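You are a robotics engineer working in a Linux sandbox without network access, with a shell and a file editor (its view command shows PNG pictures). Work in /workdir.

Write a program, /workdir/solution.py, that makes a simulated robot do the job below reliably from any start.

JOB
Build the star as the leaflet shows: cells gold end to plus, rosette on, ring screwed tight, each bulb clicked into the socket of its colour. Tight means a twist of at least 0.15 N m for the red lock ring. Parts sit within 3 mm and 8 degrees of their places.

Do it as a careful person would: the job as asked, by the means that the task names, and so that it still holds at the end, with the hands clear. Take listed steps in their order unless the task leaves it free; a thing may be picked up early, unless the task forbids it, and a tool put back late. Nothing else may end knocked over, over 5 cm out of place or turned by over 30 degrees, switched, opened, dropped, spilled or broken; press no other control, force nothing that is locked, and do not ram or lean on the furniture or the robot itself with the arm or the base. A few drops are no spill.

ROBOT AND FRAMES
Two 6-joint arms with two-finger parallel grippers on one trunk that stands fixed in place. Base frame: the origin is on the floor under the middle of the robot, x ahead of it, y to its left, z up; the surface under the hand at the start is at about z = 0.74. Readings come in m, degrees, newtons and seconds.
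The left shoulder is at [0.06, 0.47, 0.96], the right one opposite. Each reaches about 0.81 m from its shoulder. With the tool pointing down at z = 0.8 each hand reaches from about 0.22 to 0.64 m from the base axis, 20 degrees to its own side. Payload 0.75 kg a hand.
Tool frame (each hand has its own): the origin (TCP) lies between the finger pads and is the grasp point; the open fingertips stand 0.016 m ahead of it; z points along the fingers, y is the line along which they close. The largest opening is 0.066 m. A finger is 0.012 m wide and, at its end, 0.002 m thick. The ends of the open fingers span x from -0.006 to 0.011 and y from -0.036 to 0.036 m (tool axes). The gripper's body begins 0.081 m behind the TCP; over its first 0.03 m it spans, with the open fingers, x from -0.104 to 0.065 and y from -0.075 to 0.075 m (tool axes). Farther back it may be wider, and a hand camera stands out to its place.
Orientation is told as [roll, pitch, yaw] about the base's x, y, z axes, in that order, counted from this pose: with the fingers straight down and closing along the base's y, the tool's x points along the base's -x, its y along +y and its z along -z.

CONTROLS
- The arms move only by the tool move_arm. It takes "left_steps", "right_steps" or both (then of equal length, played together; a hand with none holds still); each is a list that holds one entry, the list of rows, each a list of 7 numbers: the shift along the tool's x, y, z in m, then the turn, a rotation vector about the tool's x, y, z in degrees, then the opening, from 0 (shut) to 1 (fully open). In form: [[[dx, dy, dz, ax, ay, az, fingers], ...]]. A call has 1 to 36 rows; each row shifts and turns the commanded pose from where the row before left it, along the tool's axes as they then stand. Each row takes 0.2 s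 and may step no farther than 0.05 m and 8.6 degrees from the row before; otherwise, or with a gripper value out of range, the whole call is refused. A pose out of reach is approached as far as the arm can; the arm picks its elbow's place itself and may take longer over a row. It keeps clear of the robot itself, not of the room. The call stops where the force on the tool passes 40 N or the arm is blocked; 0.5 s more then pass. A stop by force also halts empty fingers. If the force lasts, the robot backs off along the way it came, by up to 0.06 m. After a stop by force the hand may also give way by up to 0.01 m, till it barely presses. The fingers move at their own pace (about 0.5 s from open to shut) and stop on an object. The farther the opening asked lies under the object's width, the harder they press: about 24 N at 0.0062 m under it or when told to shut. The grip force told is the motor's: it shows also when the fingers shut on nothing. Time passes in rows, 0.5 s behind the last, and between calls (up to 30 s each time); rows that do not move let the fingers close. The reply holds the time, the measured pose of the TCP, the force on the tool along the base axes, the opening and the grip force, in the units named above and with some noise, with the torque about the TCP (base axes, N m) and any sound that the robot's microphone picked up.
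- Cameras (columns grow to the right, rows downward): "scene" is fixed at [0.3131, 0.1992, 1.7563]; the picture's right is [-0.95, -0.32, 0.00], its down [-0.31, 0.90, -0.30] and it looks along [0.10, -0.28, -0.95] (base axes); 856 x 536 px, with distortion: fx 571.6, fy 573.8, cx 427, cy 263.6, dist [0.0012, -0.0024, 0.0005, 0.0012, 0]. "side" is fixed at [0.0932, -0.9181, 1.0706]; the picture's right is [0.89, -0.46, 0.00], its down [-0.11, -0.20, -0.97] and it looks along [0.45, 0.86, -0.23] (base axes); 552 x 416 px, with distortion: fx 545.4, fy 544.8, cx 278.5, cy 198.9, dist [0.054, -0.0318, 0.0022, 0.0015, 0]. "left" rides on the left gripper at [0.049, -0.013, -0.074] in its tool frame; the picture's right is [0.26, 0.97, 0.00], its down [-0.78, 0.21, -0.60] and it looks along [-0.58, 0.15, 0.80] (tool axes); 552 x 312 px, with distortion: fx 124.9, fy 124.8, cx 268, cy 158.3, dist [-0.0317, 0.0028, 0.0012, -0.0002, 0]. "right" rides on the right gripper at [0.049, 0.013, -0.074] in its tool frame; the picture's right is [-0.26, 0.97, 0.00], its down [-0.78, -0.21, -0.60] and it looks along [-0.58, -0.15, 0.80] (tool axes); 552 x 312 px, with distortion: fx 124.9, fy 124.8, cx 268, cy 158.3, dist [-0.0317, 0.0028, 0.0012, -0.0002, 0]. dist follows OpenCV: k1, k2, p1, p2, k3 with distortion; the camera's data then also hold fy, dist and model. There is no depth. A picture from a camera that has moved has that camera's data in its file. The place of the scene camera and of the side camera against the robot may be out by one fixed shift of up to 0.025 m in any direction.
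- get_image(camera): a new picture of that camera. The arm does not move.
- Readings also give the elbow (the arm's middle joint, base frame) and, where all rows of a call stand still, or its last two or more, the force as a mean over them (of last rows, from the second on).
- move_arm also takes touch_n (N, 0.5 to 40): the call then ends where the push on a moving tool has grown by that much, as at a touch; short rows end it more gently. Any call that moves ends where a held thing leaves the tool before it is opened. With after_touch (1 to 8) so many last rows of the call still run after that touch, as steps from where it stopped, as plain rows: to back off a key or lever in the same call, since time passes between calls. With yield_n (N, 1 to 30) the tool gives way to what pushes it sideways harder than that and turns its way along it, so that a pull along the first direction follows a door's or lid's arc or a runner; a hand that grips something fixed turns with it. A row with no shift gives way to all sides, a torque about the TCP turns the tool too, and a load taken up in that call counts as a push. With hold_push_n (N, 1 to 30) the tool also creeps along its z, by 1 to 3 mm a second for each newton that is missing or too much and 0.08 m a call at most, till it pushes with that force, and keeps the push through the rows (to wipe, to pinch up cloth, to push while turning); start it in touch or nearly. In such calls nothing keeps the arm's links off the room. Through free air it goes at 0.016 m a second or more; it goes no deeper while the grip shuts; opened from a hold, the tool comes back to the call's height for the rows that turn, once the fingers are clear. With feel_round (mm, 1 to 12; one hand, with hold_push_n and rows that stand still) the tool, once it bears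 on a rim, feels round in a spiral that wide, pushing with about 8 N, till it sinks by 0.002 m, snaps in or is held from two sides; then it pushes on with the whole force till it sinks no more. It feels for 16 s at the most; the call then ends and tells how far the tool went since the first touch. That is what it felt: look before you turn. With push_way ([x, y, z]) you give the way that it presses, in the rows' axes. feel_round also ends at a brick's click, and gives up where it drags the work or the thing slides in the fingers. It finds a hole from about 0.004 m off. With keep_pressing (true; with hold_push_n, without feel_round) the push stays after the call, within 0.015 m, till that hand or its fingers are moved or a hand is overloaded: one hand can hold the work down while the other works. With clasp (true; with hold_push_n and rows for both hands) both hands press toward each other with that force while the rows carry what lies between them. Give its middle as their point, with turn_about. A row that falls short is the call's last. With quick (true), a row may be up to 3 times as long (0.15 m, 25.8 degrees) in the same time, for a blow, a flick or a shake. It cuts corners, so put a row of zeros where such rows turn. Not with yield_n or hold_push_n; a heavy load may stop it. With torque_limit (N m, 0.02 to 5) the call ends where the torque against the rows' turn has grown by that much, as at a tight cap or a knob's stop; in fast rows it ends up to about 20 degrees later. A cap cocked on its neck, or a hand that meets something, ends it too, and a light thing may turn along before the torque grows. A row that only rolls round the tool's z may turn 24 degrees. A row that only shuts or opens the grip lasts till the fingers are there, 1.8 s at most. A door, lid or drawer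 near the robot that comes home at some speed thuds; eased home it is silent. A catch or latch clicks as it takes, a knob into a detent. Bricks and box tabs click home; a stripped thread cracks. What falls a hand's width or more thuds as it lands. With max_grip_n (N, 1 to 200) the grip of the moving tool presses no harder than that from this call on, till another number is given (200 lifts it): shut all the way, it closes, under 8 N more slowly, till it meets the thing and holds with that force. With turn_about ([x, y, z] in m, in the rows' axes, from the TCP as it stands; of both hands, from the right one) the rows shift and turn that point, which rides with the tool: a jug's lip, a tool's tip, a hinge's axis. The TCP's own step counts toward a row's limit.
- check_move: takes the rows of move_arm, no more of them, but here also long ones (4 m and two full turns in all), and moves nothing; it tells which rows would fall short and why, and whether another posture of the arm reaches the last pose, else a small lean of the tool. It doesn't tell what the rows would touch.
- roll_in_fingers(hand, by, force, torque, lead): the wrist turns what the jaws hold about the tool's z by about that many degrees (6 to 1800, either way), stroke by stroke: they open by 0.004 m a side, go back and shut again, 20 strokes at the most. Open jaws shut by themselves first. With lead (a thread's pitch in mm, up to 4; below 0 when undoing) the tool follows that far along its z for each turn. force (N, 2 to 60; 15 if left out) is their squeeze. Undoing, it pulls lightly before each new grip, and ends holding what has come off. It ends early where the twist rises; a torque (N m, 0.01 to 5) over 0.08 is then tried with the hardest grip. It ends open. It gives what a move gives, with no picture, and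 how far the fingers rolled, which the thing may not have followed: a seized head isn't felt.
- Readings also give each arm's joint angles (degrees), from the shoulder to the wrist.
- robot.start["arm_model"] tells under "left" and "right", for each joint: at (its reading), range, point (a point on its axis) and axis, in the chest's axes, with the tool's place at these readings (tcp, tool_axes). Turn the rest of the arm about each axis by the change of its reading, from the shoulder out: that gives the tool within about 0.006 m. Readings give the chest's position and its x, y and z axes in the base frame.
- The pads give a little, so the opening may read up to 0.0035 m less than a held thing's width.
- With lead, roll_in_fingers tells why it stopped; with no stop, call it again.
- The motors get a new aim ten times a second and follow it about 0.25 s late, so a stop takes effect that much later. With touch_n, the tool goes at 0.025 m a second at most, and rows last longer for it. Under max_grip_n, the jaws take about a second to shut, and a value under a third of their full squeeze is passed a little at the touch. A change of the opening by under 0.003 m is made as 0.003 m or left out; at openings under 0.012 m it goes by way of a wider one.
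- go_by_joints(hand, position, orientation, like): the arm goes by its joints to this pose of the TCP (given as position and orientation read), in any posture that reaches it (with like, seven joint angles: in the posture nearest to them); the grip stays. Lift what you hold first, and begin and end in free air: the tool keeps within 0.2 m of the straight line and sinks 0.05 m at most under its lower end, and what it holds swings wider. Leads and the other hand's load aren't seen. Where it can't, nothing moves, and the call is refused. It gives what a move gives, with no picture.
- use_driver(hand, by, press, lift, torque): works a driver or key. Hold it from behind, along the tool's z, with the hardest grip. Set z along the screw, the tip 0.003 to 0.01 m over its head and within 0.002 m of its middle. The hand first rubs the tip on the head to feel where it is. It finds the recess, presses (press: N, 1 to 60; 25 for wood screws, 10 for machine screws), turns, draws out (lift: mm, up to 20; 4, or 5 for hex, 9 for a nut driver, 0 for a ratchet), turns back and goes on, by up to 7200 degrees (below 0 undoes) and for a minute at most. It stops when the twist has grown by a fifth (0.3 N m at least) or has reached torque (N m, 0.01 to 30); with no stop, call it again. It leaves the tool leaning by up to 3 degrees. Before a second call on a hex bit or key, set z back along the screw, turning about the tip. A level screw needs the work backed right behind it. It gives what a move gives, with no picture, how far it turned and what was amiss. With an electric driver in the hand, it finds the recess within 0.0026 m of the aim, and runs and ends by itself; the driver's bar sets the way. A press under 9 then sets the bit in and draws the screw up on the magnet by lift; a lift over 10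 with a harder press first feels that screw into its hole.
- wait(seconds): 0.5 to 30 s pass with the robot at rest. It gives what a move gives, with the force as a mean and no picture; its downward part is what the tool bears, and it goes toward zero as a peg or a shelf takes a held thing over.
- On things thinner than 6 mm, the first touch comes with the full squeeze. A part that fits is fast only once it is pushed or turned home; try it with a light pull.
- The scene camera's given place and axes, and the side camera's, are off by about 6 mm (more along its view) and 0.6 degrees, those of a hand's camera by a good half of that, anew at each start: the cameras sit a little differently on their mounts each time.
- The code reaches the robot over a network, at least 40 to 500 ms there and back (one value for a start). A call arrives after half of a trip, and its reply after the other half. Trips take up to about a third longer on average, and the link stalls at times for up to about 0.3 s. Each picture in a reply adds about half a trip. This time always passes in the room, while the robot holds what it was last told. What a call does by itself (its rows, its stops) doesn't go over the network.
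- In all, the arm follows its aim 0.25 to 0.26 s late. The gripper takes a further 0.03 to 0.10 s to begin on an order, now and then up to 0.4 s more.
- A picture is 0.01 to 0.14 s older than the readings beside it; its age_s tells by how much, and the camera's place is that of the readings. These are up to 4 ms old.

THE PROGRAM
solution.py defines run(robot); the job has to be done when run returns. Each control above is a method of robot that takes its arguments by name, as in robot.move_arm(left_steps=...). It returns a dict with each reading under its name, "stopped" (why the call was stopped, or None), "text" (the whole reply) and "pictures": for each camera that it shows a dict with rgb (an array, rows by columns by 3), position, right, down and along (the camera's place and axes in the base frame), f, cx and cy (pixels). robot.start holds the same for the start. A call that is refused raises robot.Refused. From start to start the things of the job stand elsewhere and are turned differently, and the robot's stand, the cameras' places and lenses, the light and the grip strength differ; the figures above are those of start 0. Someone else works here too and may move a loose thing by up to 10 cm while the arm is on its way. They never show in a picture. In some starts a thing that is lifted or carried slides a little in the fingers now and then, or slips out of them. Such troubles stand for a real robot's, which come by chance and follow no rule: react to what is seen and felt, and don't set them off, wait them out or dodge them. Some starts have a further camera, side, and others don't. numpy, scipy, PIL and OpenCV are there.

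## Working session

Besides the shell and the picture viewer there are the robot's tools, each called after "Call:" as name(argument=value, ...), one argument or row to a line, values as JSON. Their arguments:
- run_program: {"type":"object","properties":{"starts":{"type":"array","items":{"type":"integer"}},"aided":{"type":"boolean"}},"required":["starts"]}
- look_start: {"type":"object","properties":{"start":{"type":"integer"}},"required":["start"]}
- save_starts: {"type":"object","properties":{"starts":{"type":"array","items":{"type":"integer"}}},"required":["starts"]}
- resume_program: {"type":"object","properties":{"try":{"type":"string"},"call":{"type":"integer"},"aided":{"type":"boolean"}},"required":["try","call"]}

Start 0 reads:
time: 0.0
left_position: [0.3387, 0.1031, 1.0339]
left_orientation: [0.5, 0.5, -0.1]
left_force: [0.2, -0.3, -0.7]
left_ft_torque: [-0.03, -0.02, 0.02]
left_opening: 0.066
left_finger_force: 0.1
left_joint angles: [52.7, 21.1, 0.0, 66.1, 0.1, 93.5, 52.6]
left_elbow: [0.1588, 0.3399, 1.2189]
right_position: [0.4202, -0.3031, 1.0503]
right_orientation: [-0.2, 0.6, 0.0]
right_force: [-0.3, 0.2, -0.4]
right_ft_torque: [0.0, 0.1, -0.03]
right_opening: 0.066
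right_finger_force: 0.1
right_joint angles: [24.8, 7.7, 0.0, 82.2, 0.1, 90.7, 24.7]
right_elbow: [0.1501, -0.428, 1.249]
chest position: [0.0, -0.0001, 0.9598]
chest axes: [[1.0, 0.0, 0.0], [0.0, 1.0, 0.0], [0.0, 0.0, 1.0]]
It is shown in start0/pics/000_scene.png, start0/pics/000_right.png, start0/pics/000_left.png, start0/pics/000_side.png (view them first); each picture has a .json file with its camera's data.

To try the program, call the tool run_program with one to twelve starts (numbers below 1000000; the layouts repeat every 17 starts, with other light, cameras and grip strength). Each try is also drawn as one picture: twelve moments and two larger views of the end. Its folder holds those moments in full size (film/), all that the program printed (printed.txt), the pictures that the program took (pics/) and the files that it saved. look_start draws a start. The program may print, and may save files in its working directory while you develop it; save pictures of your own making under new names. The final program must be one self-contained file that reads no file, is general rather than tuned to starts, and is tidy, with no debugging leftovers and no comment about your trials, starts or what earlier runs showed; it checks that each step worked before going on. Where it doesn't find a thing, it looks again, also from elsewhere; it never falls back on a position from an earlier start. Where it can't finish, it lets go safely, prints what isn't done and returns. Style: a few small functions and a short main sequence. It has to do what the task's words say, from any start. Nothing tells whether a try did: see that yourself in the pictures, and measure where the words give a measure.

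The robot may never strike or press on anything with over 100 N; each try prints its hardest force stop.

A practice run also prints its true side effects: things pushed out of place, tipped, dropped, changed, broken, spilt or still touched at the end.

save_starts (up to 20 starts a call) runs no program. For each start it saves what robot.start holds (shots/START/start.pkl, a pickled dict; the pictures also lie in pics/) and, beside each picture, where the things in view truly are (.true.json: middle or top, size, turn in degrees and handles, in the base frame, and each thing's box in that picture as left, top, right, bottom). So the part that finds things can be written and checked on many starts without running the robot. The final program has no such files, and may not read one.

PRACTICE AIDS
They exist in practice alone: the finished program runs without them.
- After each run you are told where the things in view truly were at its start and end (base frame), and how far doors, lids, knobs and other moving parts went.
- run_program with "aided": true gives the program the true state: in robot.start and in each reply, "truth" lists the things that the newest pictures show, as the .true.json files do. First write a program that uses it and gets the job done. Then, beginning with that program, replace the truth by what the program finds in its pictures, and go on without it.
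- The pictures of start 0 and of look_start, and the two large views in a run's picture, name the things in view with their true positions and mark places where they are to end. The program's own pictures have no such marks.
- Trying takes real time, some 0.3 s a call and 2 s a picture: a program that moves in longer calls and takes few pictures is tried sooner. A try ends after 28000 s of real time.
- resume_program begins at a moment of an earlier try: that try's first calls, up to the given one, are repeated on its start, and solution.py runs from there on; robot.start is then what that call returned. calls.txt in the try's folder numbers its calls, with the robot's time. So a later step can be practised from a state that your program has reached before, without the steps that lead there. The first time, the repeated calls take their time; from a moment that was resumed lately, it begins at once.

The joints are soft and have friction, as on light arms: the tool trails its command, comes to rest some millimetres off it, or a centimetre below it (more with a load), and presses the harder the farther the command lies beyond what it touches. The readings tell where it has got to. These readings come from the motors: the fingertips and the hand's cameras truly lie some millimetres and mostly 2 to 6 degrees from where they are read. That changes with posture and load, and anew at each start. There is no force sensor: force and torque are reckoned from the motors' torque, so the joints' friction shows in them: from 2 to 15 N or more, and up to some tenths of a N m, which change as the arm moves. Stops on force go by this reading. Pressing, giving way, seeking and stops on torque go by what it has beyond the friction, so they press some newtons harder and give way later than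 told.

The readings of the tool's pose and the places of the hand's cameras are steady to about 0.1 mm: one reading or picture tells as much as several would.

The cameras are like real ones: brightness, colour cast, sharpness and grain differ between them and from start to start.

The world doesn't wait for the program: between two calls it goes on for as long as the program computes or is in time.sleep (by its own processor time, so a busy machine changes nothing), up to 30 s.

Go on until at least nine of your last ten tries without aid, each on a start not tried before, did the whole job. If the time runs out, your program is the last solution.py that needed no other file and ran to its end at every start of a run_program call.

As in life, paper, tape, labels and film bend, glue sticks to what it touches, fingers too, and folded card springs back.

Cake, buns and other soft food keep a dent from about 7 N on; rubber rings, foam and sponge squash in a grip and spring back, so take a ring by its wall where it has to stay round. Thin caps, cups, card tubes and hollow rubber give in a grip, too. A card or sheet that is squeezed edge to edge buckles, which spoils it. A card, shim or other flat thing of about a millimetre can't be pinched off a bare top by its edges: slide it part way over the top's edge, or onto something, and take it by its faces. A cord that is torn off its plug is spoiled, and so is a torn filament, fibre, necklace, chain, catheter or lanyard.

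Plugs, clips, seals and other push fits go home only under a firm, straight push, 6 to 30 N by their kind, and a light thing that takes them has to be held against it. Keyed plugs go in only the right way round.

```bash
cd /workdir; ls -laR . | head -50; nproc; free -g; python3 -V; cat start0/pics/*.json
```

```text
.:
total 16
drwxr-xr-x  4 agent agent 4096 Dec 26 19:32 .
drwxr-xr-x 22 root  root  4096 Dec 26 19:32 ..
drwxr-xr-x  2 agent agent 4096 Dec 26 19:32 pics
drwxr-xr-x  3 agent agent 4096 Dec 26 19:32 start0

./pics:
total 8
drwxr-xr-x 2 agent agent 4096 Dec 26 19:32 .
drwxr-xr-x 4 agent agent 4096 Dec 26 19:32 ..

./start0:
total 12
drwxr-xr-x 3 agent agent 4096 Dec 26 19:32 .
drwxr-xr-x 4 agent agent 4096 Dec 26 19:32 ..
drwxr-xr-x 2 agent agent 4096 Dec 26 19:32 pics

./start0/pics:
total 1452
drwxr-xr-x 2 agent agent   4096 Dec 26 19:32 .
drwxr-xr-x 3 agent agent   4096 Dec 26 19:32 ..
-rw-r--r-- 1 agent agent    276 Jan  1  1970 000_left.json
-rw-r--r-- 1 agent agent 226759 Jan  1  1970 000_left.png
-rw-r--r-- 1 agent agent    276 Jan  1  1970 000_right.json
-rw-r--r-- 1 agent agent 265346 Jan  1  1970 000_right.png
-rw-r--r-- 1 agent agent    276 Jan  1  1970 000_scene.json
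-rw-r--r-- 1 agent agent 586345 Jan  1  1970 000_scene.png
-rw-r--r-- 1 agent agent    276 Jan  1  1970 000_side.json
-rw-r--r-- 1 agent agent 372765 Jan  1  1970 000_side.png
2
               total        used        free      shared  buff/cache   available
Mem:               3           0           3           0           0           3
Swap:              0           0           0
Python 3.13.15
{"position": [0.2904, 0.0896, 1.1077], "right": [-0.2542, 0.9671, 0.0095], "down": [0.7809, 0.1995, 0.5919], "along": [0.5706, 0.1578, -0.806], "f": 124.9, "cx": 268.0, "cy": 158.3, "fy": 124.8, "dist": [-0.0317, 0.0028, 0.0012, -0.0002, 0], "model": "radial", "age_s": 0.032}{"position": [0.3721, -0.2903, 1.125], "right": [0.2551, 0.9669, -0.0053], "down": [0.7815, -0.2029, 0.59], "along": [0.5694, -0.1547, -0.8074], "f": 124.9, "cx": 268.0, "cy": 158.3, "fy": 124.8, "dist": [-0.0317, 0.0028, 0.0012, -0.0002, 0], "model": "radial", "age_s": 0.05}{"position": [0.3131, 0.1992, 1.7563], "right": [-0.9474, -0.3201, 0.0], "down": [-0.3054, 0.904, -0.2993], "along": [0.0958, -0.2835, -0.9542], "f": 571.6, "cx": 427.0, "cy": 263.6, "fy": 573.8, "dist": [0.0012, -0.0024, 0.0005, 0.0012, 0], "model": "radial", "age_s": 0.052}{"position": [0.0932, -0.9181, 1.0706], "right": [0.8864, -0.4628, 0.0], "down": [-0.1061, -0.2032, -0.9734], "along": [0.4505, 0.8628, -0.2293], "f": 545.4, "cx": 278.5, "cy": 198.9, "fy": 544.8, "dist": [0.054, -0.0318, 0.0022, 0.0015, 0], "model": "radial", "age_s": 0.047}
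```

View /workdir/start0/pics/000_scene.png

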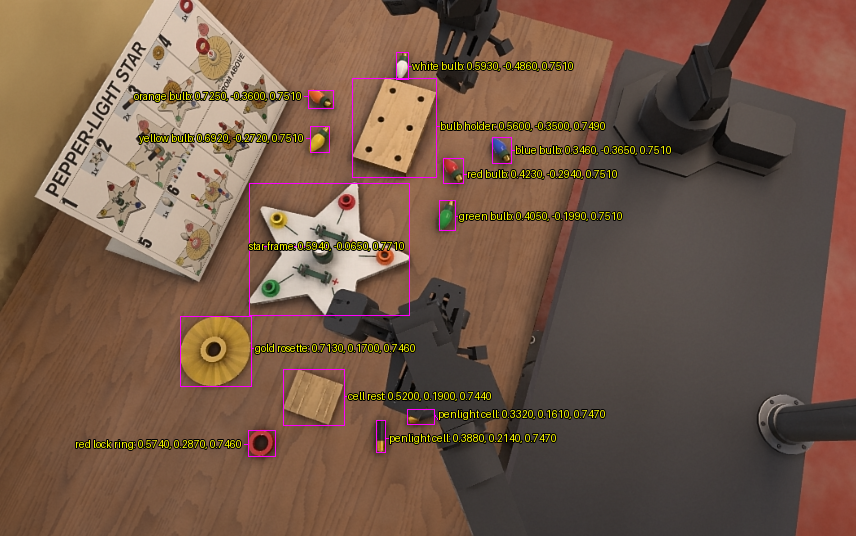

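View /workdir/start0/pics/000_right.png

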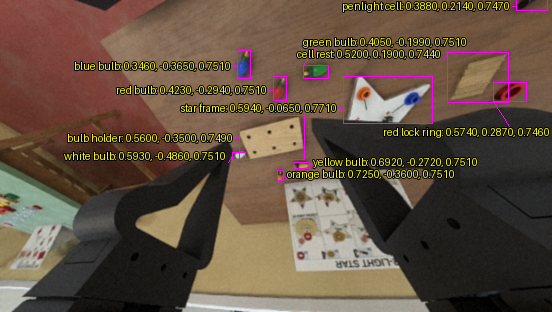

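View /workdir/start0/pics/000_left.png

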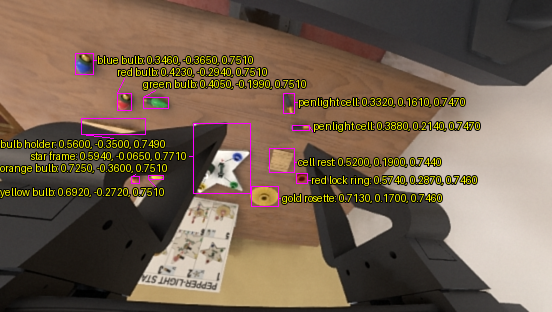

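View /workdir/start0/pics/000_side.png

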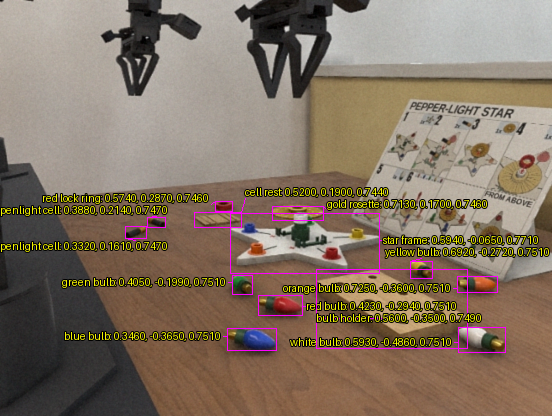

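Call:
save_starts(
  starts=[0,1,2,3,4,5,6,7,8,9,10,11,12,13,14,15,16],
)

```text
shots/0: start.pkl, pics/000_scene.true.json, pics/000_right.true.json, pics/000_left.true.json, pics/000_side.true.json
shots/1: start.pkl, pics/000_scene.true.json, pics/000_right.true.json, pics/000_left.true.json, pics/000_side.true.json
shots/2: start.pkl, pics/000_scene.true.json, pics/000_right.true.json, pics/000_left.true.json, pics/000_side.true.json
shots/3: start.pkl, pics/000_scene.true.json, pics/000_right.true.json, pics/000_left.true.json, pics/000_side.true.json
shots/4: start.pkl, pics/000_scene.true.json, pics/000_right.true.json, pics/000_left.true.json, pics/000_side.true.json
shots/5: start.pkl, pics/000_scene.true.json, pics/000_right.true.json, pics/000_left.true.json, pics/000_side.true.json
shots/6: start.pkl, pics/000_scene.true.json, pics/000_right.true.json, pics/000_left.true.json, pics/000_side.true.json
shots/7: start.pkl, pics/000_scene.true.json, pics/000_right.true.json, pics/000_left.true.json, pics/000_side.true.json
shots/8: start.pkl, pics/000_scene.true.json, pics/000_right.true.json, pics/000_left.true.json, pics/000_side.true.json
shots/9: start.pkl, pics/000_scene.true.json, pics/000_right.true.json, pics/000_left.true.json, pics/000_side.true.json
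shots/10: start.pkl, pics/000_scene.true.json, pics/000_right.true.json, pics/000_left.true.json, pics/000_side.true.json
shots/11: start.pkl, pics/000_scene.true.json, pics/000_right.true.json, pics/000_left.true.json, pics/000_side.true.json
shots/12: start.pkl, pics/000_scene.true.json, pics/000_right.true.json, pics/000_left.true.json, pics/000_side.true.json
shots/13: start.pkl, pics/000_scene.true.json, pics/000_right.true.json, pics/000_left.true.json, pics/000_side.true.json
shots/14: start.pkl, pics/000_scene.true.json, pics/000_right.true.json, pics/000_left.true.json, pics/000_side.true.json
shots/15: start.pkl, pics/000_scene.true.json, pics/000_right.true.json, pics/000_left.true.json, pics/000_side.true.json
shots/16: start.pkl, pics/000_scene.true.json, pics/000_right.true.json, pics/000_left.true.json, pics/000_side.true.json
```

```bash
cd /workdir; ls -R shots/0; cat shots/0/pics/000_scene.true.json; echo; python3 -c "
import pickle,numpy as np
d=pickle.load(open('shots/0/start.pkl','rb'))
def show(d,i=0):
    for k,v in d.items():
        if isinstance(v,dict): print(' '*i,k); show(v,i+2)
        elif isinstance(v,np.ndarray): print(' '*i,k,v.shape,v.dtype)
        else: print(' '*i,k,repr(v))
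show(d)
"; pip list 2>/dev/null
```

```text
shots/0:
pics
start.pkl

shots/0/pics:
000_left.json
000_left.png
000_left.true.json
000_right.json
000_right.png
000_right.true.json
000_scene.json
000_scene.png
000_scene.true.json
000_side.json
000_side.png
000_side.true.json
{"time_s": 0.0, "things": [{"name": "star frame", "centre": [0.594, -0.065, 0.771], "size": [0.301, 0.286, 0.063], "yaw": 179.0, "tilt": 0, "foot_top_z": [0.74, 0.803], "box": [249, 183, 409, 315]}, {"name": "gold rosette", "centre": [0.713, 0.17, 0.746], "size": [0.122, 0.122, 0.013], "yaw": 95.0, "tilt": 0, "foot_top_z": [0.74, 0.753], "box": [180, 316, 251, 386]}, {"name": "green bulb", "centre": [0.405, -0.199, 0.751], "size": [0.023, 0.023, 0.06], "yaw": 11.0, "tilt": 95, "foot_top_z": [0.734, 0.769], "box": [439, 200, 455, 230]}, {"name": "white bulb", "centre": [0.593, -0.486, 0.751], "size": [0.023, 0.023, 0.06], "yaw": 21.0, "tilt": 95, "foot_top_z": [0.734, 0.769], "box": [396, 52, 408, 79]}, {"name": "red bulb", "centre": [0.423, -0.294, 0.751], "size": [0.023, 0.023, 0.06], "yaw": -116.0, "tilt": 95, "foot_top_z": [0.734, 0.769], "box": [443, 158, 463, 183]}, {"name": "orange bulb", "centre": [0.725, -0.36, 0.751], "size": [0.023, 0.023, 0.06], "yaw": -97.0, "tilt": 95, "foot_top_z": [0.734, 0.769], "box": [308, 90, 333, 108]}, {"name": "blue bulb", "centre": [0.346, -0.365, 0.751], "size": [0.023, 0.023, 0.06], "yaw": -121.0, "tilt": 95, "foot_top_z": [0.734, 0.769], "box": [492, 137, 511, 163]}, {"name": "yellow bulb", "centre": [0.692, -0.272, 0.751], "size": [0.023, 0.023, 0.06], "yaw": -1.0, "tilt": 95, "foot_top_z": [0.734, 0.769], "box": [310, 126, 329, 152]}, {"name": "penlight cell", "centre": [0.332, 0.161, 0.747], "size": [0.05, 0.014, 0.014], "yaw": 37.0, "tilt": 0, "foot_top_z":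 [0.74, 0.754], "box": [407, 409, 434, 424]}, {"name": "penlight cell", "centre": [0.388, 0.214, 0.747], "size": [0.05, 0.014, 0.014], "yaw": 108.0, "tilt": 0, "foot_top_z": [0.74, 0.754], "box": [376, 420, 385, 452]}, {"name": "red lock ring", "centre": [0.574, 0.287, 0.746], "size": [0.04, 0.04, 0.013], "yaw": 98.0, "tilt": 0, "foot_top_z": [0.74, 0.753], "box": [248, 430, 275, 456]}, {"name": "bulb holder", "centre": [0.56, -0.35, 0.749], "size": [0.19, 0.11, 0.018], "yaw": -90.0, "tilt": 0, "foot_top_z": [0.74, 0.758], "box": [352, 78, 436, 177]}, {"name": "cell rest", "centre": [0.52, 0.19, 0.744], "size": [0.07, 0.084, 0.008], "yaw": -90.0, "tilt": 0, "foot_top_z": [0.74, 0.748], "box": [283, 369, 344, 425]}]}
 stopped None
 text 'time: 0.0\nleft_position: [0.3387, 0.1031, 1.0339]\nleft_orientation: [0.5, 0.5, -0.1]\nleft_force: [0.2, -0.3, -0.7]\nleft_ft_torque: [-0.03, -0.02, 0.02]\nleft_opening: 0.066\nleft_finger_force: 0.1\nleft_joint angles: [52.7, 21.1, 0.0, 66.1, 0.1, 93.5, 52.6]\nleft_elbow: [0.1588, 0.3399, 1.2189]\nright_position: [0.4202, -0.3031, 1.0503]\nright_orientation: [-0.2, 0.6, 0.0]\nright_force: [-0.3, 0.2, -0.4]\nright_ft_torque: [0.0, 0.1, -0.03]\nright_opening: 0.066\nright_finger_force: 0.1\nright_joint angles: [24.8, 7.7, 0.0, 82.2, 0.1, 90.7, 24.7]\nright_elbow: [0.1501, -0.428, 1.249]\nchest position: [0.0, -0.0001, 0.9598]\nchest axes: [[1.0, 0.0, 0.0], [0.0, 1.0, 0.0], [0.0, 0.0, 1.0]]'
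 time 0.0
 left_position [0.3387, 0.1031, 1.0339]
 left_orientation [0.5, 0.5, -0.1]
 left_force [0.2, -0.3, -0.7]
 left_ft_torque [-0.03, -0.02, 0.02]
 left_opening 0.066
 left_finger_force 0.1
 left_joint angles [52.7, 21.1, 0.0, 66.1, 0.1, 93.5, 52.6]
 left_elbow [0.1588, 0.3399, 1.2189]
 right_position [0.4202, -0.3031, 1.0503]
 right_orientation [-0.2, 0.6, 0.0]
 right_force [-0.3, 0.2, -0.4]
 right_ft_torque [0.0, 0.1, -0.03]
 right_opening 0.066
 right_finger_force 0.1
 right_joint angles [24.8, 7.7, 0.0, 82.2, 0.1, 90.7, 24.7]
 right_elbow [0.1501, -0.428, 1.249]
 chest position [0.0, -0.0001, 0.9598]
 chest axes [[1.0, 0.0, 0.0], [0.0, 1.0, 0.0], [0.0, 0.0, 1.0]]
 pictures
   scene
     position (3,) float64
     right (3,) float64
     down (3,) float64
     along (3,) float64
     f 571.6
     cx 427.0
     cy 263.6
     fy 573.8
     dist (5,) float64
     model 'radial'
     age_s 0.052
     rgb (536, 856, 3) uint8
   right
     position (3,) float64
     right (3,) float64
     down (3,) float64
     along (3,) float64
     f 124.9
     cx 268.0
     cy 158.3
     fy 124.8
     dist (5,) float64
     model 'radial'
     age_s 0.05
     rgb (312, 552, 3) uint8
   left
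     position (3,) float64
     right (3,) float64
     down (3,) float64
     along (3,) float64
     f 124.9
     cx 268.0
     cy 158.3
     fy 124.8
     dist (5,) float64
     model 'radial'
     age_s 0.032
     rgb (312, 552, 3) uint8
   side
     position (3,) float64
     right (3,) float64
     down (3,) float64
     along (3,) float64
     f 545.4
     cx 278.5
     cy 198.9
     fy 544.8
     dist (5,) float64
     model 'radial'
     age_s 0.047
     rgb (416, 552, 3) uint8
 arm_model
   left
     at [52.73, 21.06, 0.0, 66.09, 0.14, 93.53, 52.56]
     range [[-175.0, 175.0], [-104.0, 70.0], [0.0, 0.0], [2.0, 178.0], [-175.0, 175.0], [-105.0, 126.0], [-175.0, 175.0]]
     point [[0.06, 0.47, -0.048], [0.06, 0.47, 0.0], [0.06, 0.47, 0.0], [0.1589, 0.34, 0.2586], [0.2799, 0.181, 0.2685], [0.3404, 0.1015, 0.2735], [0.3394, 0.1024, 0.1688]]
     axis [[0.0, 0.0, -1.0], [0.7958, 0.6055, 0.0], [0.0, 0.0, 0.0], [0.7958, 0.6055, 0.0], [-0.6048, 0.7948, -0.0498], [0.7959, 0.6054, -0.0024], [0.009, -0.008, 0.9999]]
     slides [False, False, False, False, False, False, False]
     tcp [0.3386, 0.1031, 0.0738]
     tool_axes [[-1.0, 0.0023, 0.0083], [0.0024, 1.0, 0.0079], [-0.0082, 0.008, -0.9999]]
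   right
     at [24.81, 7.7, 0.0, 82.23, 0.1, 90.69, 24.73]
     range [[-175.0, 175.0], [-104.0, 70.0], [0.0, 0.0], [2.0, 178.0], [-175.0, 175.0], [-105.0, 126.0], [-175.0, 175.0]]
     point [[0.06, -0.47, -0.0481], [0.06, -0.47, 0.0], [0.06, -0.47, 0.0], [0.15, -0.4284, 0.2893], [0.3316, -0.3444, 0.2896], [0.4223, -0.3025, 0.2897], [0.4212, -0.3028, 0.185]]
     axis [[0.0, 0.0, 1.0], [-0.4197, 0.9077, 0.0], [0.0, 0.0, 0.0], [-0.4197, 0.9077, 0.0], [0.9077, 0.4197, 0.0014], [-0.4197, 0.9077, 0.0018], [-0.0105, -0.0029, -0.9999]]
     slides [False, False, False, False, False, False, False]
     tcp [0.4203, -0.303, 0.09]
     tool_axes [[-1.0, -0.0006, 0.0097], [-0.0006, 1.0, -0.0028], [-0.0097, -0.0029, -0.9999]]
```

```bash
cd /workdir; mkdir -p v; cat > lib0.py <<'E'
import pickle,json,numpy as np,cv2
from PIL import Image
def st(i): return pickle.load(open(f'/workdir/shots/{i}/start.pkl','rb'))
def tr(i):
    out={}
    import glob
    L=[]
    for f in sorted(glob.glob(f'/workdir/shots/{i}/pics/*.true.json')):
        for t in json.load(open(f))['things']:
            if not any(u['name']==t['name'] and u['centre']==t['centre'] for u in L): L.append(t)
    return L
def save(a,n,s=1):
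    if s!=1: a=cv2.resize(a,None,fx=s,fy=s,interpolation=cv2.INTER_CUBIC)
    Image.fromarray(a).save(f'/workdir/v/{n}.png')
E
python3 -c "
from lib0 import *
for i in range(17):
    d=st(i); print(i,d['left_position'],d['right_position'],d['chest position'],{k:(v['rgb'].shape[:2],v['f'],np.round(v['position'],2).tolist()) for k,v in d['pictures'].items() if k in('scene','side','left')})
    print('    ',[(t['name'],t['centre'],t['yaw'],t['tilt']) if t['name'] in() else (t['name'][:6],*t['centre'][:2],int(t['yaw']))  for t in sorted(tr(i),key=lambda t:t['name'])])
a=st(0)['pictures']['scene']['rgb']
save(a[0:290,20:300],'leaf',4)
save(a[150:470,170:470],'star',4)
"
```

```text
0 [0.3387, 0.1031, 1.0339] [0.4202, -0.3031, 1.0503] [0.0, -0.0001, 0.9598] {'scene': ((536, 856), 571.6, [0.31, 0.2, 1.76]), 'left': ((312, 552), 124.9, [0.29, 0.09, 1.11]), 'side': ((416, 552), 545.4, [0.09, -0.92, 1.07])}
     [('blue b', 0.346, -0.365, -121), ('bulb h', 0.56, -0.35, -90), ('cell r', 0.52, 0.19, -90), ('gold r', 0.713, 0.17, 95), ('green ', 0.405, -0.199, 11), ('orange', 0.725, -0.36, -97), ('penlig', 0.332, 0.161, 37), ('penlig', 0.388, 0.214, 108), ('red bu', 0.423, -0.294, -116), ('red lo', 0.574, 0.287, 98), ('star f', 0.594, -0.065, 179), ('white ', 0.593, -0.486, 21), ('yellow', 0.692, -0.272, -1)]
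1 [0.3268, 0.1365, 0.9931] [0.3292, -0.1291, 1.0015] [-0.0, -0.0, 0.9599] {'scene': ((536, 856), 584.2, [0.26, -0.11, 1.83]), 'left': ((312, 552), 124.9, [0.28, 0.12, 1.07]), 'side': ((416, 552), 463.0, [0.17, -0.81, 1.13])}
     [('blue b', 0.625, -0.133, -140), ('bulb h', 0.51, -0.2, -90), ('cell r', 0.47, 0.34, -90), ('gold r', 0.676, 0.345, -103), ('green ', 0.644, -0.358, 12), ('orange', 0.329, -0.12, -93), ('penlig', 0.307, 0.244, -173), ('penlig', 0.431, 0.463, 76), ('red bu', 0.34, -0.257, -159), ('red lo', 0.51, 0.51, 63), ('star f', 0.604, 0.086, -82), ('white ', 0.33, -0.012, 10), ('yellow', 0.444, -0.367, 155)]
2 [0.3325, 0.1204, 1.0104] [0.295, -0.7464, 0.9983] [-0.0001, -0.0001, 0.9601] {'scene': ((536, 856), 549.4, [0.13, -0.11, 1.91]), 'left': ((312, 552), 124.9, [0.28, 0.11, 1.08]), 'side': ((416, 552), 513.5, [0.69, -1.08, 1.32])}
     [('blue b', 0.298, -0.248, 14), ('cell r', 0.473, 0.159, -98), ('gold r', 0.661, 0.193, -178), ('green ', 0.599, -0.23, 163), ('orange', 0.396, -0.236, -145), ('penlig', 0.28, 0.167, -33), ('penlig', 0.496, 0.155, -98), ('red bu', 0.328, -0.367, -58), ('red lo', 0.561, 0.36, -111), ('star f', 0.528, -0.041, 180), ('white ', 0.677, -0.239, 96), ('yellow', 0.634, -0.343, -95)]
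3 [0.2895, 0.021, 1.0805] [0.4527, -0.3918, 0.9898] [-0.0001, -0.0001, 0.9599] {'scene': ((536, 856), 720.4, [0.18, -0.01, 1.8]), 'left': ((312, 552), 124.9, [0.24, 0.01, 1.15]), 'side': ((416, 552), 567.4, [0.24, -0.98, 1.06])}
     [('blue b', 0.472, -0.518, 113), ('bulb h', 0.51, -0.35, -90), ('cell r', 0.437, 0.197, -122), ('gold r', 0.699, 0.26, 61), ('green ', 0.358, -0.336, 20), ('orange', 0.635, -0.356, -164), ('penlig', 0.363, 0.227, 113), ('penlig', 0.457, 0.185, -122), ('red bu', 0.318, -0.426, -65), ('red lo', 0.504, 0.316, 176), ('star f', 0.461, -0.05, 173), ('white ', 0.655, -0.263, -73), ('yellow', 0.419, -0.352, 169)]
4 [0.3406, 0.0982, 1.0025] [0.3916, -0.2157, 0.9859] [0.0001, 0.0, 0.9599] {'scene': ((536, 856), 638.5, [0.1, -0.06, 1.88]), 'left': ((312, 552), 124.9, [0.29, 0.08, 1.08]), 'side': ((416, 552), 437.7, [-0.05, -0.87, 1.2])}
     [('blue b', 0.61, -0.21, -118), ('bulb h', 0.51, -0.3, -90), ('cell r', 0.472, 0.281, -68), ('gold r', 0.698, 0.325, 88), ('green ', 0.637, -0.492, -171), ('orange', 0.35, -0.215, -81), ('penlig', 0.299, 0.107, -111), ('penlig', 0.508, 0.388, 143), ('red bu', 0.399, -0.316, -60), ('red lo', 0.474, 0.465, -127), ('star f', 0.503, 0.002, -1), ('white ', 0.538, -0.497, -21), ('yellow', 0.302, -0.217, 154)]
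5 [0.3221, 0.1476, 1.0152] [0.2753, -0.0899, 1.0585] [0.0001, -0.0, 0.9602] {'scene': ((536, 856), 724.1, [0.2, -0.29, 2.14]), 'left': ((312, 552), 124.9, [0.27, 0.13, 1.09]), 'side': ((416, 552), 488.6, [0.32, -0.85, 1.06])}
     [('blue b', 0.364, -0.083, 18), ('bulb h', 0.51, -0.2, -90), ('cell r', 0.47, 0.34, -90), ('gold r', 0.619, 0.355, -89), ('green ', 0.338, -0.009, -95), ('orange', 0.343, -0.291, -135), ('penlig', 0.361, 0.156, -175), ('penlig', 0.44, 0.499, 53), ('red bu', 0.553, -0.363, 34), ('red lo', 0.638, 0.502, 150), ('star f', 0.604, 0.11, 97), ('white ', 0.629, -0.328, -18), ('yellow', 0.664, -0.134, 176)]
6 [0.2809, 0.0715, 1.0753] [0.3562, -0.2191, 1.0468] [0.0, -0.0001, 0.96] {'scene': ((536, 856), 724.1, [0.09, -0.24, 2.1]), 'left': ((312, 552), 124.9, [0.23, 0.06, 1.15]), 'side': ((416, 552), 455.1, [0.28, -0.89, 1.28])}
     [('blue b', 0.387, -0.172, 108), ('bulb h', 0.51, -0.35, -90), ('cell r', 0.47, 0.19, -90), ('gold r', 0.662, 0.255, -142), ('green ', 0.667, -0.339, 88), ('orange', 0.69, -0.257, 129), ('penlig', 0.348, -0.028, 24), ('penlig', 0.491, 0.287, 86), ('red bu', 0.354, -0.49, 127), ('red lo', 0.436, 0.303, 72), ('star f', 0.6, -0.057, -99), ('white ', 0.283, -0.229, 75), ('yellow', 0.647, -0.442, -65)]
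7 [0.2884, 0.0351, 1.0689] [0.3729, -0.2586, 0.9996] [-0.0, 0.0001, 0.9602] {'scene': ((536, 856), 493.4, [0.33, -0.06, 1.84]), 'left': ((312, 552), 124.9, [0.24, 0.02, 1.14]), 'side': ((416, 552), 482.8, [0.16, -0.98, 1.16])}
     [('blue b', 0.324, -0.207, -106), ('bulb h', 0.51, -0.4, -90), ('cell r', 0.47, 0.14, -90), ('gold r', 0.708, 0.24, 3), ('green ', 0.441, -0.065, -149), ('orange', 0.331, -0.286, 122), ('penlig', 0.382, -0.137, -32), ('penlig', 0.594, 0.159, 60), ('red bu', 0.331, -0.366, -66), ('red lo', 0.57, 0.291, 46), ('star f', 0.647, -0.097, -10), ('white ', 0.731, -0.391, -171), ('yellow', 0.574, -0.564, 126)]
8 [0.3377, 0.1066, 1.018] [0.3907, -0.1489, 0.9791] [0.0, -0.0, 0.96] {'scene': ((536, 856), 556.1, [0.28, 0.29, 1.85]), 'left': ((312, 552), 124.9, [0.29, 0.09, 1.09]), 'side': ((416, 552), 574.4, [0.07, -1.14, 1.25])}
     [('blue b', 0.396, -0.151, -160), ('bulb h', 0.51, -0.2, -90), ('cell r', 0.47, 0.34, -90), ('gold r', 0.698, 0.439, 155), ('green ', 0.334, -0.327, -110), ('orange', 0.406, -0.082, -66), ('penlig', 0.411, 0.011, -110), ('penlig', 0.329, 0.129, -94), ('red bu', 0.387, -0.22, 50), ('red lo', 0.285, 0.403, 28), ('star f', 0.636, 0.11, 11), ('white ', 0.654, -0.162, -114), ('yellow', 0.633, -0.364, -84)]
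9 [0.3728, 0.1897, 1.0263] [0.2771, -0.0857, 1.0559] [0.0, -0.0, 0.96] {'scene': ((536, 856), 522.3, [0.61, 0.05, 1.86]), 'left': ((312, 552), 124.9, [0.32, 0.18, 1.1]), 'side': ((416, 552), 496.2, [0.33, -0.78, 1.26])}
     [('blue b', 0.429, -0.085, -171), ('bulb h', 0.51, -0.2, -90), ('cell r', 0.47, 0.34, -90), ('gold r', 0.664, 0.376, 51), ('green ', 0.608, -0.358, 117), ('orange', 0.631, -0.101, 19), ('penlig', 0.363, 0.19, -39), ('penlig', 0.415, 0.268, -76), ('red bu', 0.353, -0.247, -16), ('red lo', 0.625, 0.54, -59), ('star f', 0.617, 0.117, 90), ('white ', 0.355, 0.0, 19), ('yellow', 0.293, -0.079, 163)]
10 [0.3864, 0.6233, 0.9412] [0.4461, -0.4035, 1.0245] [0.0001, -0.0001, 0.9602] {'scene': ((536, 856), 574.4, [0.31, -0.24, 1.94]), 'left': ((312, 552), 124.9, [0.34, 0.61, 1.02]), 'side': ((416, 552), 574.4, [-0.68, -1.77, 1.84])}
     [('blue b', 0.405, -0.316, -31), ('bulb h', 0.51, -0.4, -90), ('gold r', 0.655, 0.167, 112), ('green ', 0.596, -0.563, 175), ('orange', 0.282, -0.368, 159), ('penlig', 0.375, -0.123, 34), ('penlig', 0.614, 0.29, -56), ('red bu', 0.745, -0.375, -25), ('red lo', 0.499, 0.36, -167), ('star f', 0.587, -0.104, 86), ('white ', 0.417, -0.583, 166), ('yellow', 0.38, -0.205, -25)]
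11 [0.3312, 0.1258, 1.0372] [0.4321, -0.3121, 1.0084] [-0.0, -0.0001, 0.9601] {'scene': ((536, 856), 590.7, [0.33, -0.04, 1.86]), 'left': ((312, 552), 124.9, [0.28, 0.11, 1.11]), 'side': ((416, 552), 574.4, [0.01, -1.23, 1.14])}
     [('blue b', 0.391, -0.19, -63), ('bulb h', 0.504, -0.284, -91), ('cell r', 0.473, 0.239, -65), ('gold r', 0.681, 0.298, 36), ('green ', 0.647, -0.479, -46), ('orange', 0.536, -0.215, -91), ('penlig', 0.39, -0.044, 122), ('penlig', 0.464, 0.316, 81), ('red bu', 0.604, -0.178, 33), ('red lo', 0.46, 0.406, 42), ('star f', 0.577, 0.005, -89), ('white ', 0.314, -0.362, 12), ('yellow', 0.304, -0.122, -34)]
12 [0.2842, 0.0583, 1.0569] [0.3659, -0.2013, 0.9871] [-0.0001, 0.0, 0.96] {'scene': ((536, 856), 615.0, [0.38, 0.09, 1.78]), 'left': ((312, 552), 124.9, [0.24, 0.04, 1.13]), 'side': ((416, 552), 574.4, [0.28, -1.2, 1.19])}
     [('blue b', 0.313, -0.216, -146), ('bulb h', 0.51, -0.4, -90), ('cell r', 0.47, 0.14, -90), ('gold r', 0.647, 0.168, 175), ('green ', 0.322, -0.064, -179), ('orange', 0.385, -0.171, 135), ('penlig', 0.391, -0.034, -13), ('penlig', 0.497, 0.212, 4), ('red bu', 0.513, -0.277, 78), ('red lo', 0.348, 0.261, 91), ('star f', 0.598, -0.082, -89), ('white ', 0.689, -0.307, 66), ('yellow', 0.387, -0.299, -19)]
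13 [0.3451, 0.0786, 0.9869] [0.384, -0.2552, 1.0465] [-0.0, 0.0, 0.9599] {'scene': ((536, 856), 446.6, [0.32, -0.2, 1.81]), 'left': ((312, 552), 124.9, [0.3, 0.06, 1.06]), 'side': ((416, 552), 449.1, [0.37, -0.85, 1.23])}
     [('blue b', 0.62, -0.38, 136), ('bulb h', 0.51, -0.3, -90), ('cell r', 0.47, 0.24, -90), ('gold r', 0.665, 0.246, -159), ('green ', 0.299, -0.164, 85), ('orange', 0.632, -0.299, -44), ('penlig', 0.38, 0.008, -59), ('penlig', 0.53, 0.41, 75), ('red bu', 0.36, -0.115, -174), ('red lo', 0.43, 0.329, 104), ('star f', 0.599, -0.017, -97), ('white ', 0.709, -0.24, -108), ('yellow', 0.327, -0.278, 34)]
14 [0.3912, 0.1474, 0.9806] [0.3747, -0.1861, 1.0198] [-0.0, -0.0, 0.96] {'scene': ((536, 856), 724.1, [0.06, 0.19, 2.09]), 'left': ((312, 552), 124.9, [0.34, 0.13, 1.05]), 'side': ((416, 552), 503.5, [0.02, -0.76, 1.16])}
     [('blue b', 0.351, -0.127, -1), ('bulb h', 0.51, -0.3, -90), ('cell r', 0.47, 0.24, -90), ('gold r', 0.652, 0.343, -121), ('green ', 0.708, -0.254, -23), ('orange', 0.371, -0.321, 95), ('penlig', 0.407, 0.087, 144), ('penlig', 0.529, 0.325, 87), ('red bu', 0.389, -0.256, -85), ('red lo', 0.331, 0.251, -152), ('star f', 0.612, 0.025, -93), ('white ', 0.613, -0.218, -96), ('yellow', 0.373, -0.416, 70)]
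15 [0.3645, 0.2046, 1.0473] [0.3318, -0.1241, 1.0061] [-0.0, 0.0003, 0.96] {'scene': ((536, 856), 580.4, [0.36, -0.33, 1.78]), 'left': ((312, 552), 124.9, [0.32, 0.19, 1.12]), 'side': ((416, 552), 487.4, [0.3, -0.89, 1.06])}
     [('blue b', 0.402, -0.144, -129), ('bulb h', 0.56, -0.25, -90), ('cell r', 0.441, 0.214, -125), ('gold r', 0.74, 0.381, 141), ('green ', 0.372, -0.071, -97), ('orange', 0.452, -0.061, -88), ('penlig', 0.469, 0.103, -102), ('penlig', 0.457, 0.258, 40), ('red bu', 0.589, -0.412, -179), ('red lo', 0.492, 0.423, 108), ('star f', 0.655, 0.074, -91), ('white ', 0.411, -0.363, -74), ('yellow', 0.456, -0.302, -32)]
16 [0.3903, 0.1493, 0.9534] [0.3702, -0.1952, 0.9875] [-0.0001, 0.0001, 0.96] {'scene': ((536, 856), 724.1, [-0.01, -0.21, 2.15]), 'left': ((312, 552), 124.9, [0.34, 0.14, 1.03]), 'side': ((416, 552), 574.4, [0.14, -1.2, 1.41])}
     [('blue b', 0.678, -0.26, 126), ('bulb h', 0.51, -0.25, -90), ('cell r', 0.47, 0.29, -90), ('gold r', 0.617, 0.322, 94), ('green ', 0.377, -0.067, 116), ('orange', 0.481, -0.437, 139), ('penlig', 0.396, 0.182, 71), ('penlig', 0.719, 0.431, -97), ('red bu', 0.554, -0.412, -137), ('red lo', 0.41, 0.409, -108), ('star f', 0.574, 0.05, -90), ('white ', 0.629, -0.18, 145), ('yellow', 0.402, -0.136, 133)]
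```

View /workdir/v/leaf.png

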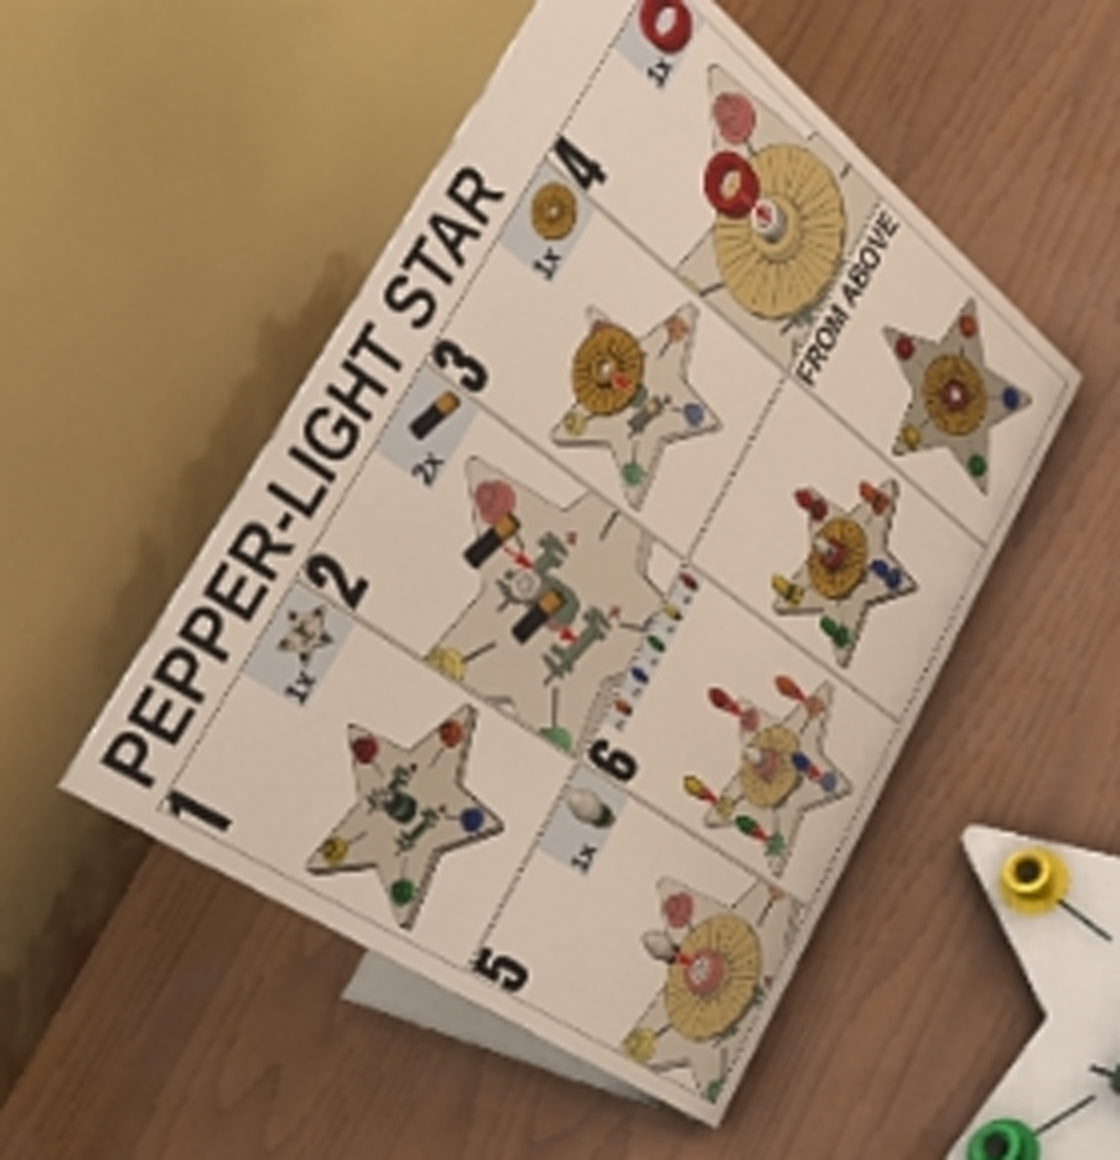

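View /workdir/v/star.png

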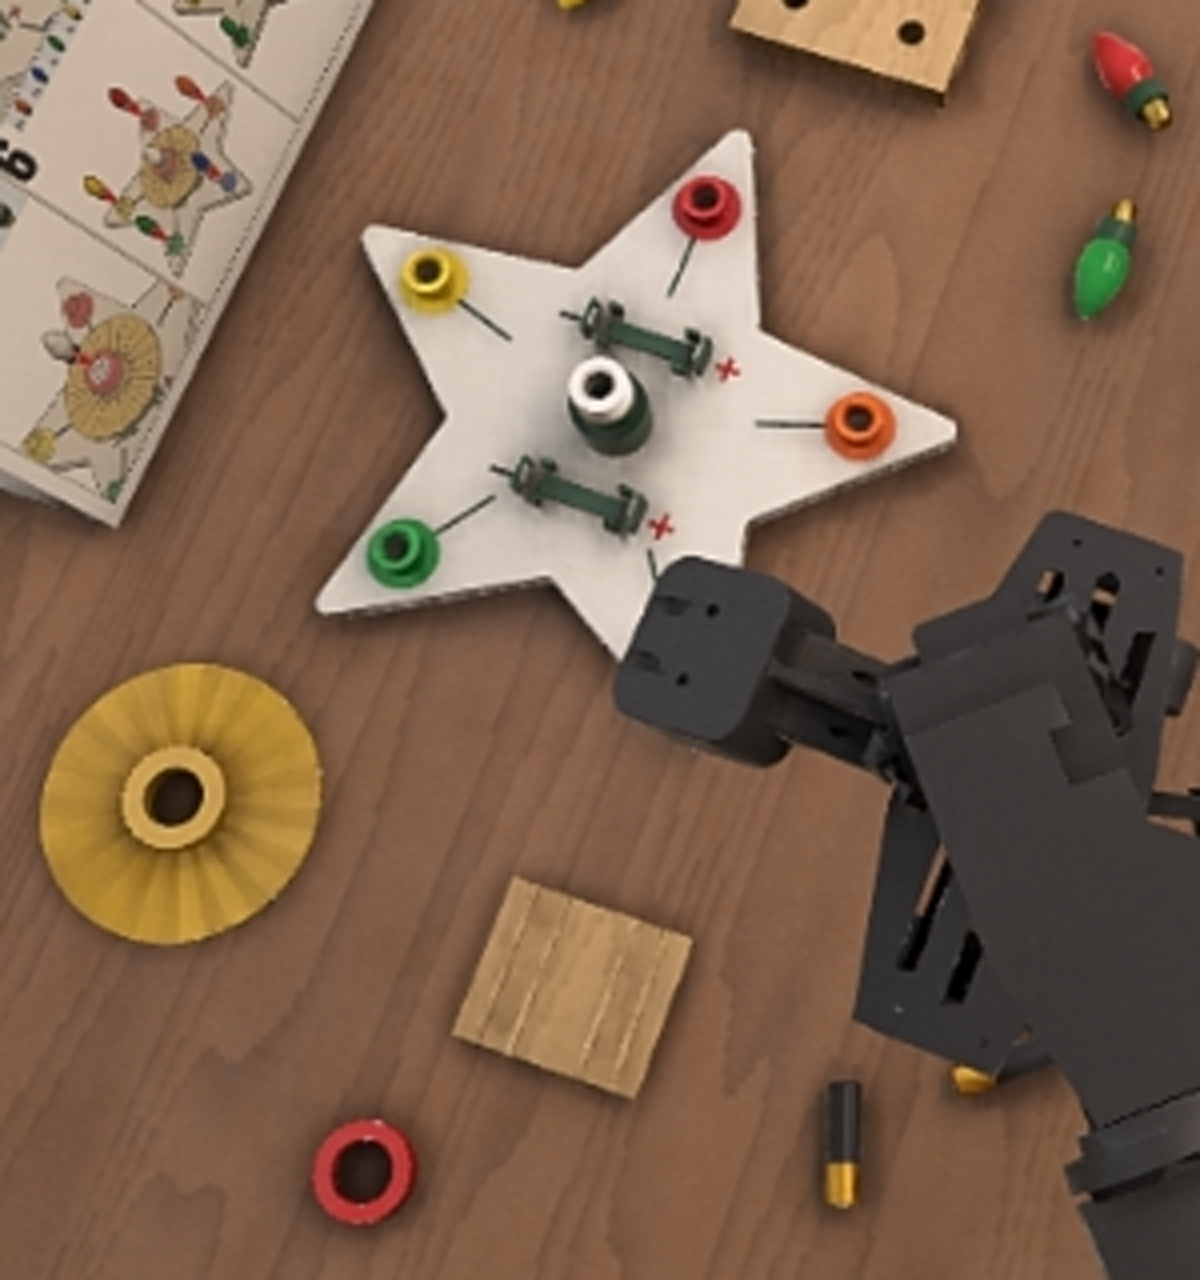

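```bash
cd /workdir; python3 -c "
from lib0 import *
ims=[st(i)['pictures']['scene']['rgb'] for i in range(1,17)]
for k in range(4):
    a=np.vstack([np.hstack(ims[4*k:4*k+2]),np.hstack(ims[4*k+2:4*k+4])])
    save(a,f'sc{k}')
for i in range(17):
    for t in sorted(tr(i),key=lambda t:t['name']):
        if ('bulb' in t['name'] and 'holder' not in t['name'] and abs(t['tilt']-95)>1) or abs(t['foot_top_z'][0]-tr(i)[0]['foot_top_z'][0])>0.007 or ('bulb' not in t['name'] and t['tilt']>0): print(i,t)
    print(i,[(t['name'],t['size'],t['foot_top_z']) for t in tr(i) if t['name'] in('star frame','gold rosette','red lock ring','red bulb')])
"
```

```text
0 [('star frame', [0.301, 0.286, 0.063], [0.74, 0.803]), ('gold rosette', [0.122, 0.122, 0.013], [0.74, 0.753]), ('red bulb', [0.023, 0.023, 0.06], [0.734, 0.769]), ('red lock ring', [0.04, 0.04, 0.013], [0.74, 0.753])]
1 [('star frame', [0.301, 0.286, 0.063], [0.74, 0.803]), ('gold rosette', [0.122, 0.122, 0.013], [0.74, 0.753]), ('red bulb', [0.023, 0.023, 0.06], [0.734, 0.769]), ('red lock ring', [0.04, 0.04, 0.013], [0.74, 0.753])]
2 {'name': 'penlight cell', 'centre': [0.496, 0.155, 0.753], 'size': [0.05, 0.014, 0.014], 'yaw': -98.0, 'tilt': 4, 'foot_top_z': [0.746, 0.76], 'box': [254, 154, 270, 163]}
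2 [('star frame', [0.301, 0.286, 0.063], [0.74, 0.803]), ('gold rosette', [0.122, 0.122, 0.013], [0.74, 0.753]), ('red bulb', [0.023, 0.023, 0.06], [0.734, 0.769]), ('red lock ring', [0.04, 0.04, 0.013], [0.74, 0.753])]
3 {'name': 'penlight cell', 'centre': [0.363, 0.227, 0.747], 'size': [0.05, 0.014, 0.014], 'yaw': 113.0, 'tilt': 18, 'foot_top_z': [0.738, 0.756], 'box': [308, 123, 323, 129]}
3 {'name': 'penlight cell', 'centre': [0.457, 0.185, 0.753], 'size': [0.05, 0.014, 0.014], 'yaw': -122.0, 'tilt': 4, 'foot_top_z': [0.746, 0.76], 'box': [291, 143, 302, 153]}
3 [('star frame', [0.301, 0.286, 0.063], [0.74, 0.803]), ('gold rosette', [0.122, 0.122, 0.013], [0.74, 0.753]), ('red bulb', [0.023, 0.023, 0.06], [0.734, 0.769]), ('red lock ring', [0.04, 0.04, 0.013], [0.74, 0.753])]
4 {'name': 'penlight cell', 'centre': [0.508, 0.388, 0.747], 'size': [0.05, 0.014, 0.014], 'yaw': 143.0, 'tilt': 140, 'foot_top_z': [0.737, 0.757]}
4 {'name': 'yellow bulb', 'centre': [0.302, -0.217, 0.751], 'size': [0.023, 0.023, 0.06], 'yaw': 154.0, 'tilt': 90, 'foot_top_z': [0.738, 0.765], 'box': [101, 16, 142, 48]}
4 [('star frame', [0.301, 0.286, 0.063], [0.74, 0.803]), ('gold rosette', [0.122, 0.122, 0.013], [0.74, 0.753]), ('red bulb', [0.023, 0.023, 0.06], [0.734, 0.769]), ('red lock ring', [0.04, 0.04, 0.013], [0.74, 0.753])]
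5 [('star frame', [0.301, 0.286, 0.063], [0.74, 0.803]), ('gold rosette', [0.122, 0.122, 0.013], [0.74, 0.753]), ('red bulb', [0.023, 0.023, 0.06], [0.734, 0.769]), ('red lock ring', [0.04, 0.04, 0.013], [0.74, 0.753])]
6 [('star frame', [0.301, 0.286, 0.063], [0.74, 0.803]), ('gold rosette', [0.122, 0.122, 0.013], [0.74, 0.753]), ('red bulb', [0.023, 0.023, 0.06], [0.734, 0.769]), ('red lock ring', [0.04, 0.04, 0.013], [0.74, 0.753])]
7 [('star frame', [0.301, 0.286, 0.063], [0.74, 0.803]), ('gold rosette', [0.122, 0.122, 0.013], [0.74, 0.753]), ('red bulb', [0.023, 0.023, 0.06], [0.734, 0.769]), ('red lock ring', [0.04, 0.04, 0.013], [0.74, 0.753])]
8 [('star frame', [0.301, 0.286, 0.063], [0.74, 0.803]), ('gold rosette', [0.122, 0.122, 0.013], [0.74, 0.753]), ('red bulb', [0.023, 0.023, 0.06], [0.734, 0.769]), ('red lock ring', [0.04, 0.04, 0.013], [0.74, 0.753])]
9 [('star frame', [0.301, 0.286, 0.063], [0.74, 0.803]), ('gold rosette', [0.122, 0.122, 0.013], [0.74, 0.753]), ('red bulb', [0.023, 0.023, 0.06], [0.734, 0.769]), ('red lock ring', [0.04, 0.04, 0.013], [0.74, 0.753])]
10 [('star frame', [0.301, 0.286, 0.063], [0.74, 0.803]), ('gold rosette', [0.122, 0.122, 0.013], [0.74, 0.753]), ('red bulb', [0.023, 0.023, 0.06], [0.734, 0.769]), ('red lock ring', [0.04, 0.04, 0.013], [0.74, 0.753])]
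11 {'name': 'orange bulb', 'centre': [0.536, -0.215, 0.777], 'size': [0.023, 0.023, 0.06], 'yaw': -91.0, 'tilt': 0, 'foot_top_z': [0.747, 0.807], 'box': [119, 131, 133, 136]}
11 {'name': 'penlight cell', 'centre': [0.464, 0.316, 0.747], 'size': [0.05, 0.014, 0.014], 'yaw': 81.0, 'tilt': 140, 'foot_top_z': [0.737, 0.757], 'box': [294, 146, 304, 154]}
11 [('star frame', [0.301, 0.286, 0.063], [0.74, 0.803]), ('gold rosette', [0.122, 0.122, 0.013], [0.74, 0.753]), ('red bulb', [0.023, 0.023, 0.06], [0.734, 0.769]), ('red lock ring', [0.04, 0.04, 0.013], [0.74, 0.753])]
12 [('star frame', [0.301, 0.286, 0.063], [0.74, 0.803]), ('gold rosette', [0.122, 0.122, 0.013], [0.74, 0.753]), ('red bulb', [0.023, 0.023, 0.06], [0.734, 0.769]), ('red lock ring', [0.04, 0.04, 0.013], [0.74, 0.753])]
13 [('star frame', [0.301, 0.286, 0.063], [0.74, 0.803]), ('gold rosette', [0.122, 0.122, 0.013], [0.74, 0.753]), ('red bulb', [0.023, 0.023, 0.06], [0.734, 0.769]), ('red lock ring', [0.04, 0.04, 0.013], [0.74, 0.753])]
14 [('star frame', [0.301, 0.286, 0.063], [0.74, 0.803]), ('gold rosette', [0.122, 0.122, 0.013], [0.74, 0.753]), ('red bulb', [0.023, 0.023, 0.06], [0.734, 0.769]), ('red lock ring', [0.04, 0.04, 0.013], [0.74, 0.753])]
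15 {'name': 'penlight cell', 'centre': [0.457, 0.258, 0.753], 'size': [0.05, 0.014, 0.014], 'yaw': 40.0, 'tilt': 15, 'foot_top_z': [0.74, 0.766], 'box': [272, 129, 281, 144]}
15 [('star frame', [0.301, 0.286, 0.063], [0.74, 0.803]), ('gold rosette', [0.122, 0.122, 0.013], [0.74, 0.753]), ('red bulb', [0.023, 0.023, 0.06], [0.734, 0.769]), ('red lock ring', [0.04, 0.04, 0.013], [0.74, 0.753])]
16 [('star frame', [0.301, 0.286, 0.063], [0.74, 0.803]), ('gold rosette', [0.122, 0.122, 0.013], [0.74, 0.753]), ('red bulb', [0.023, 0.023, 0.06], [0.734, 0.769]), ('red lock ring', [0.04, 0.04, 0.013], [0.74, 0.753])]
```

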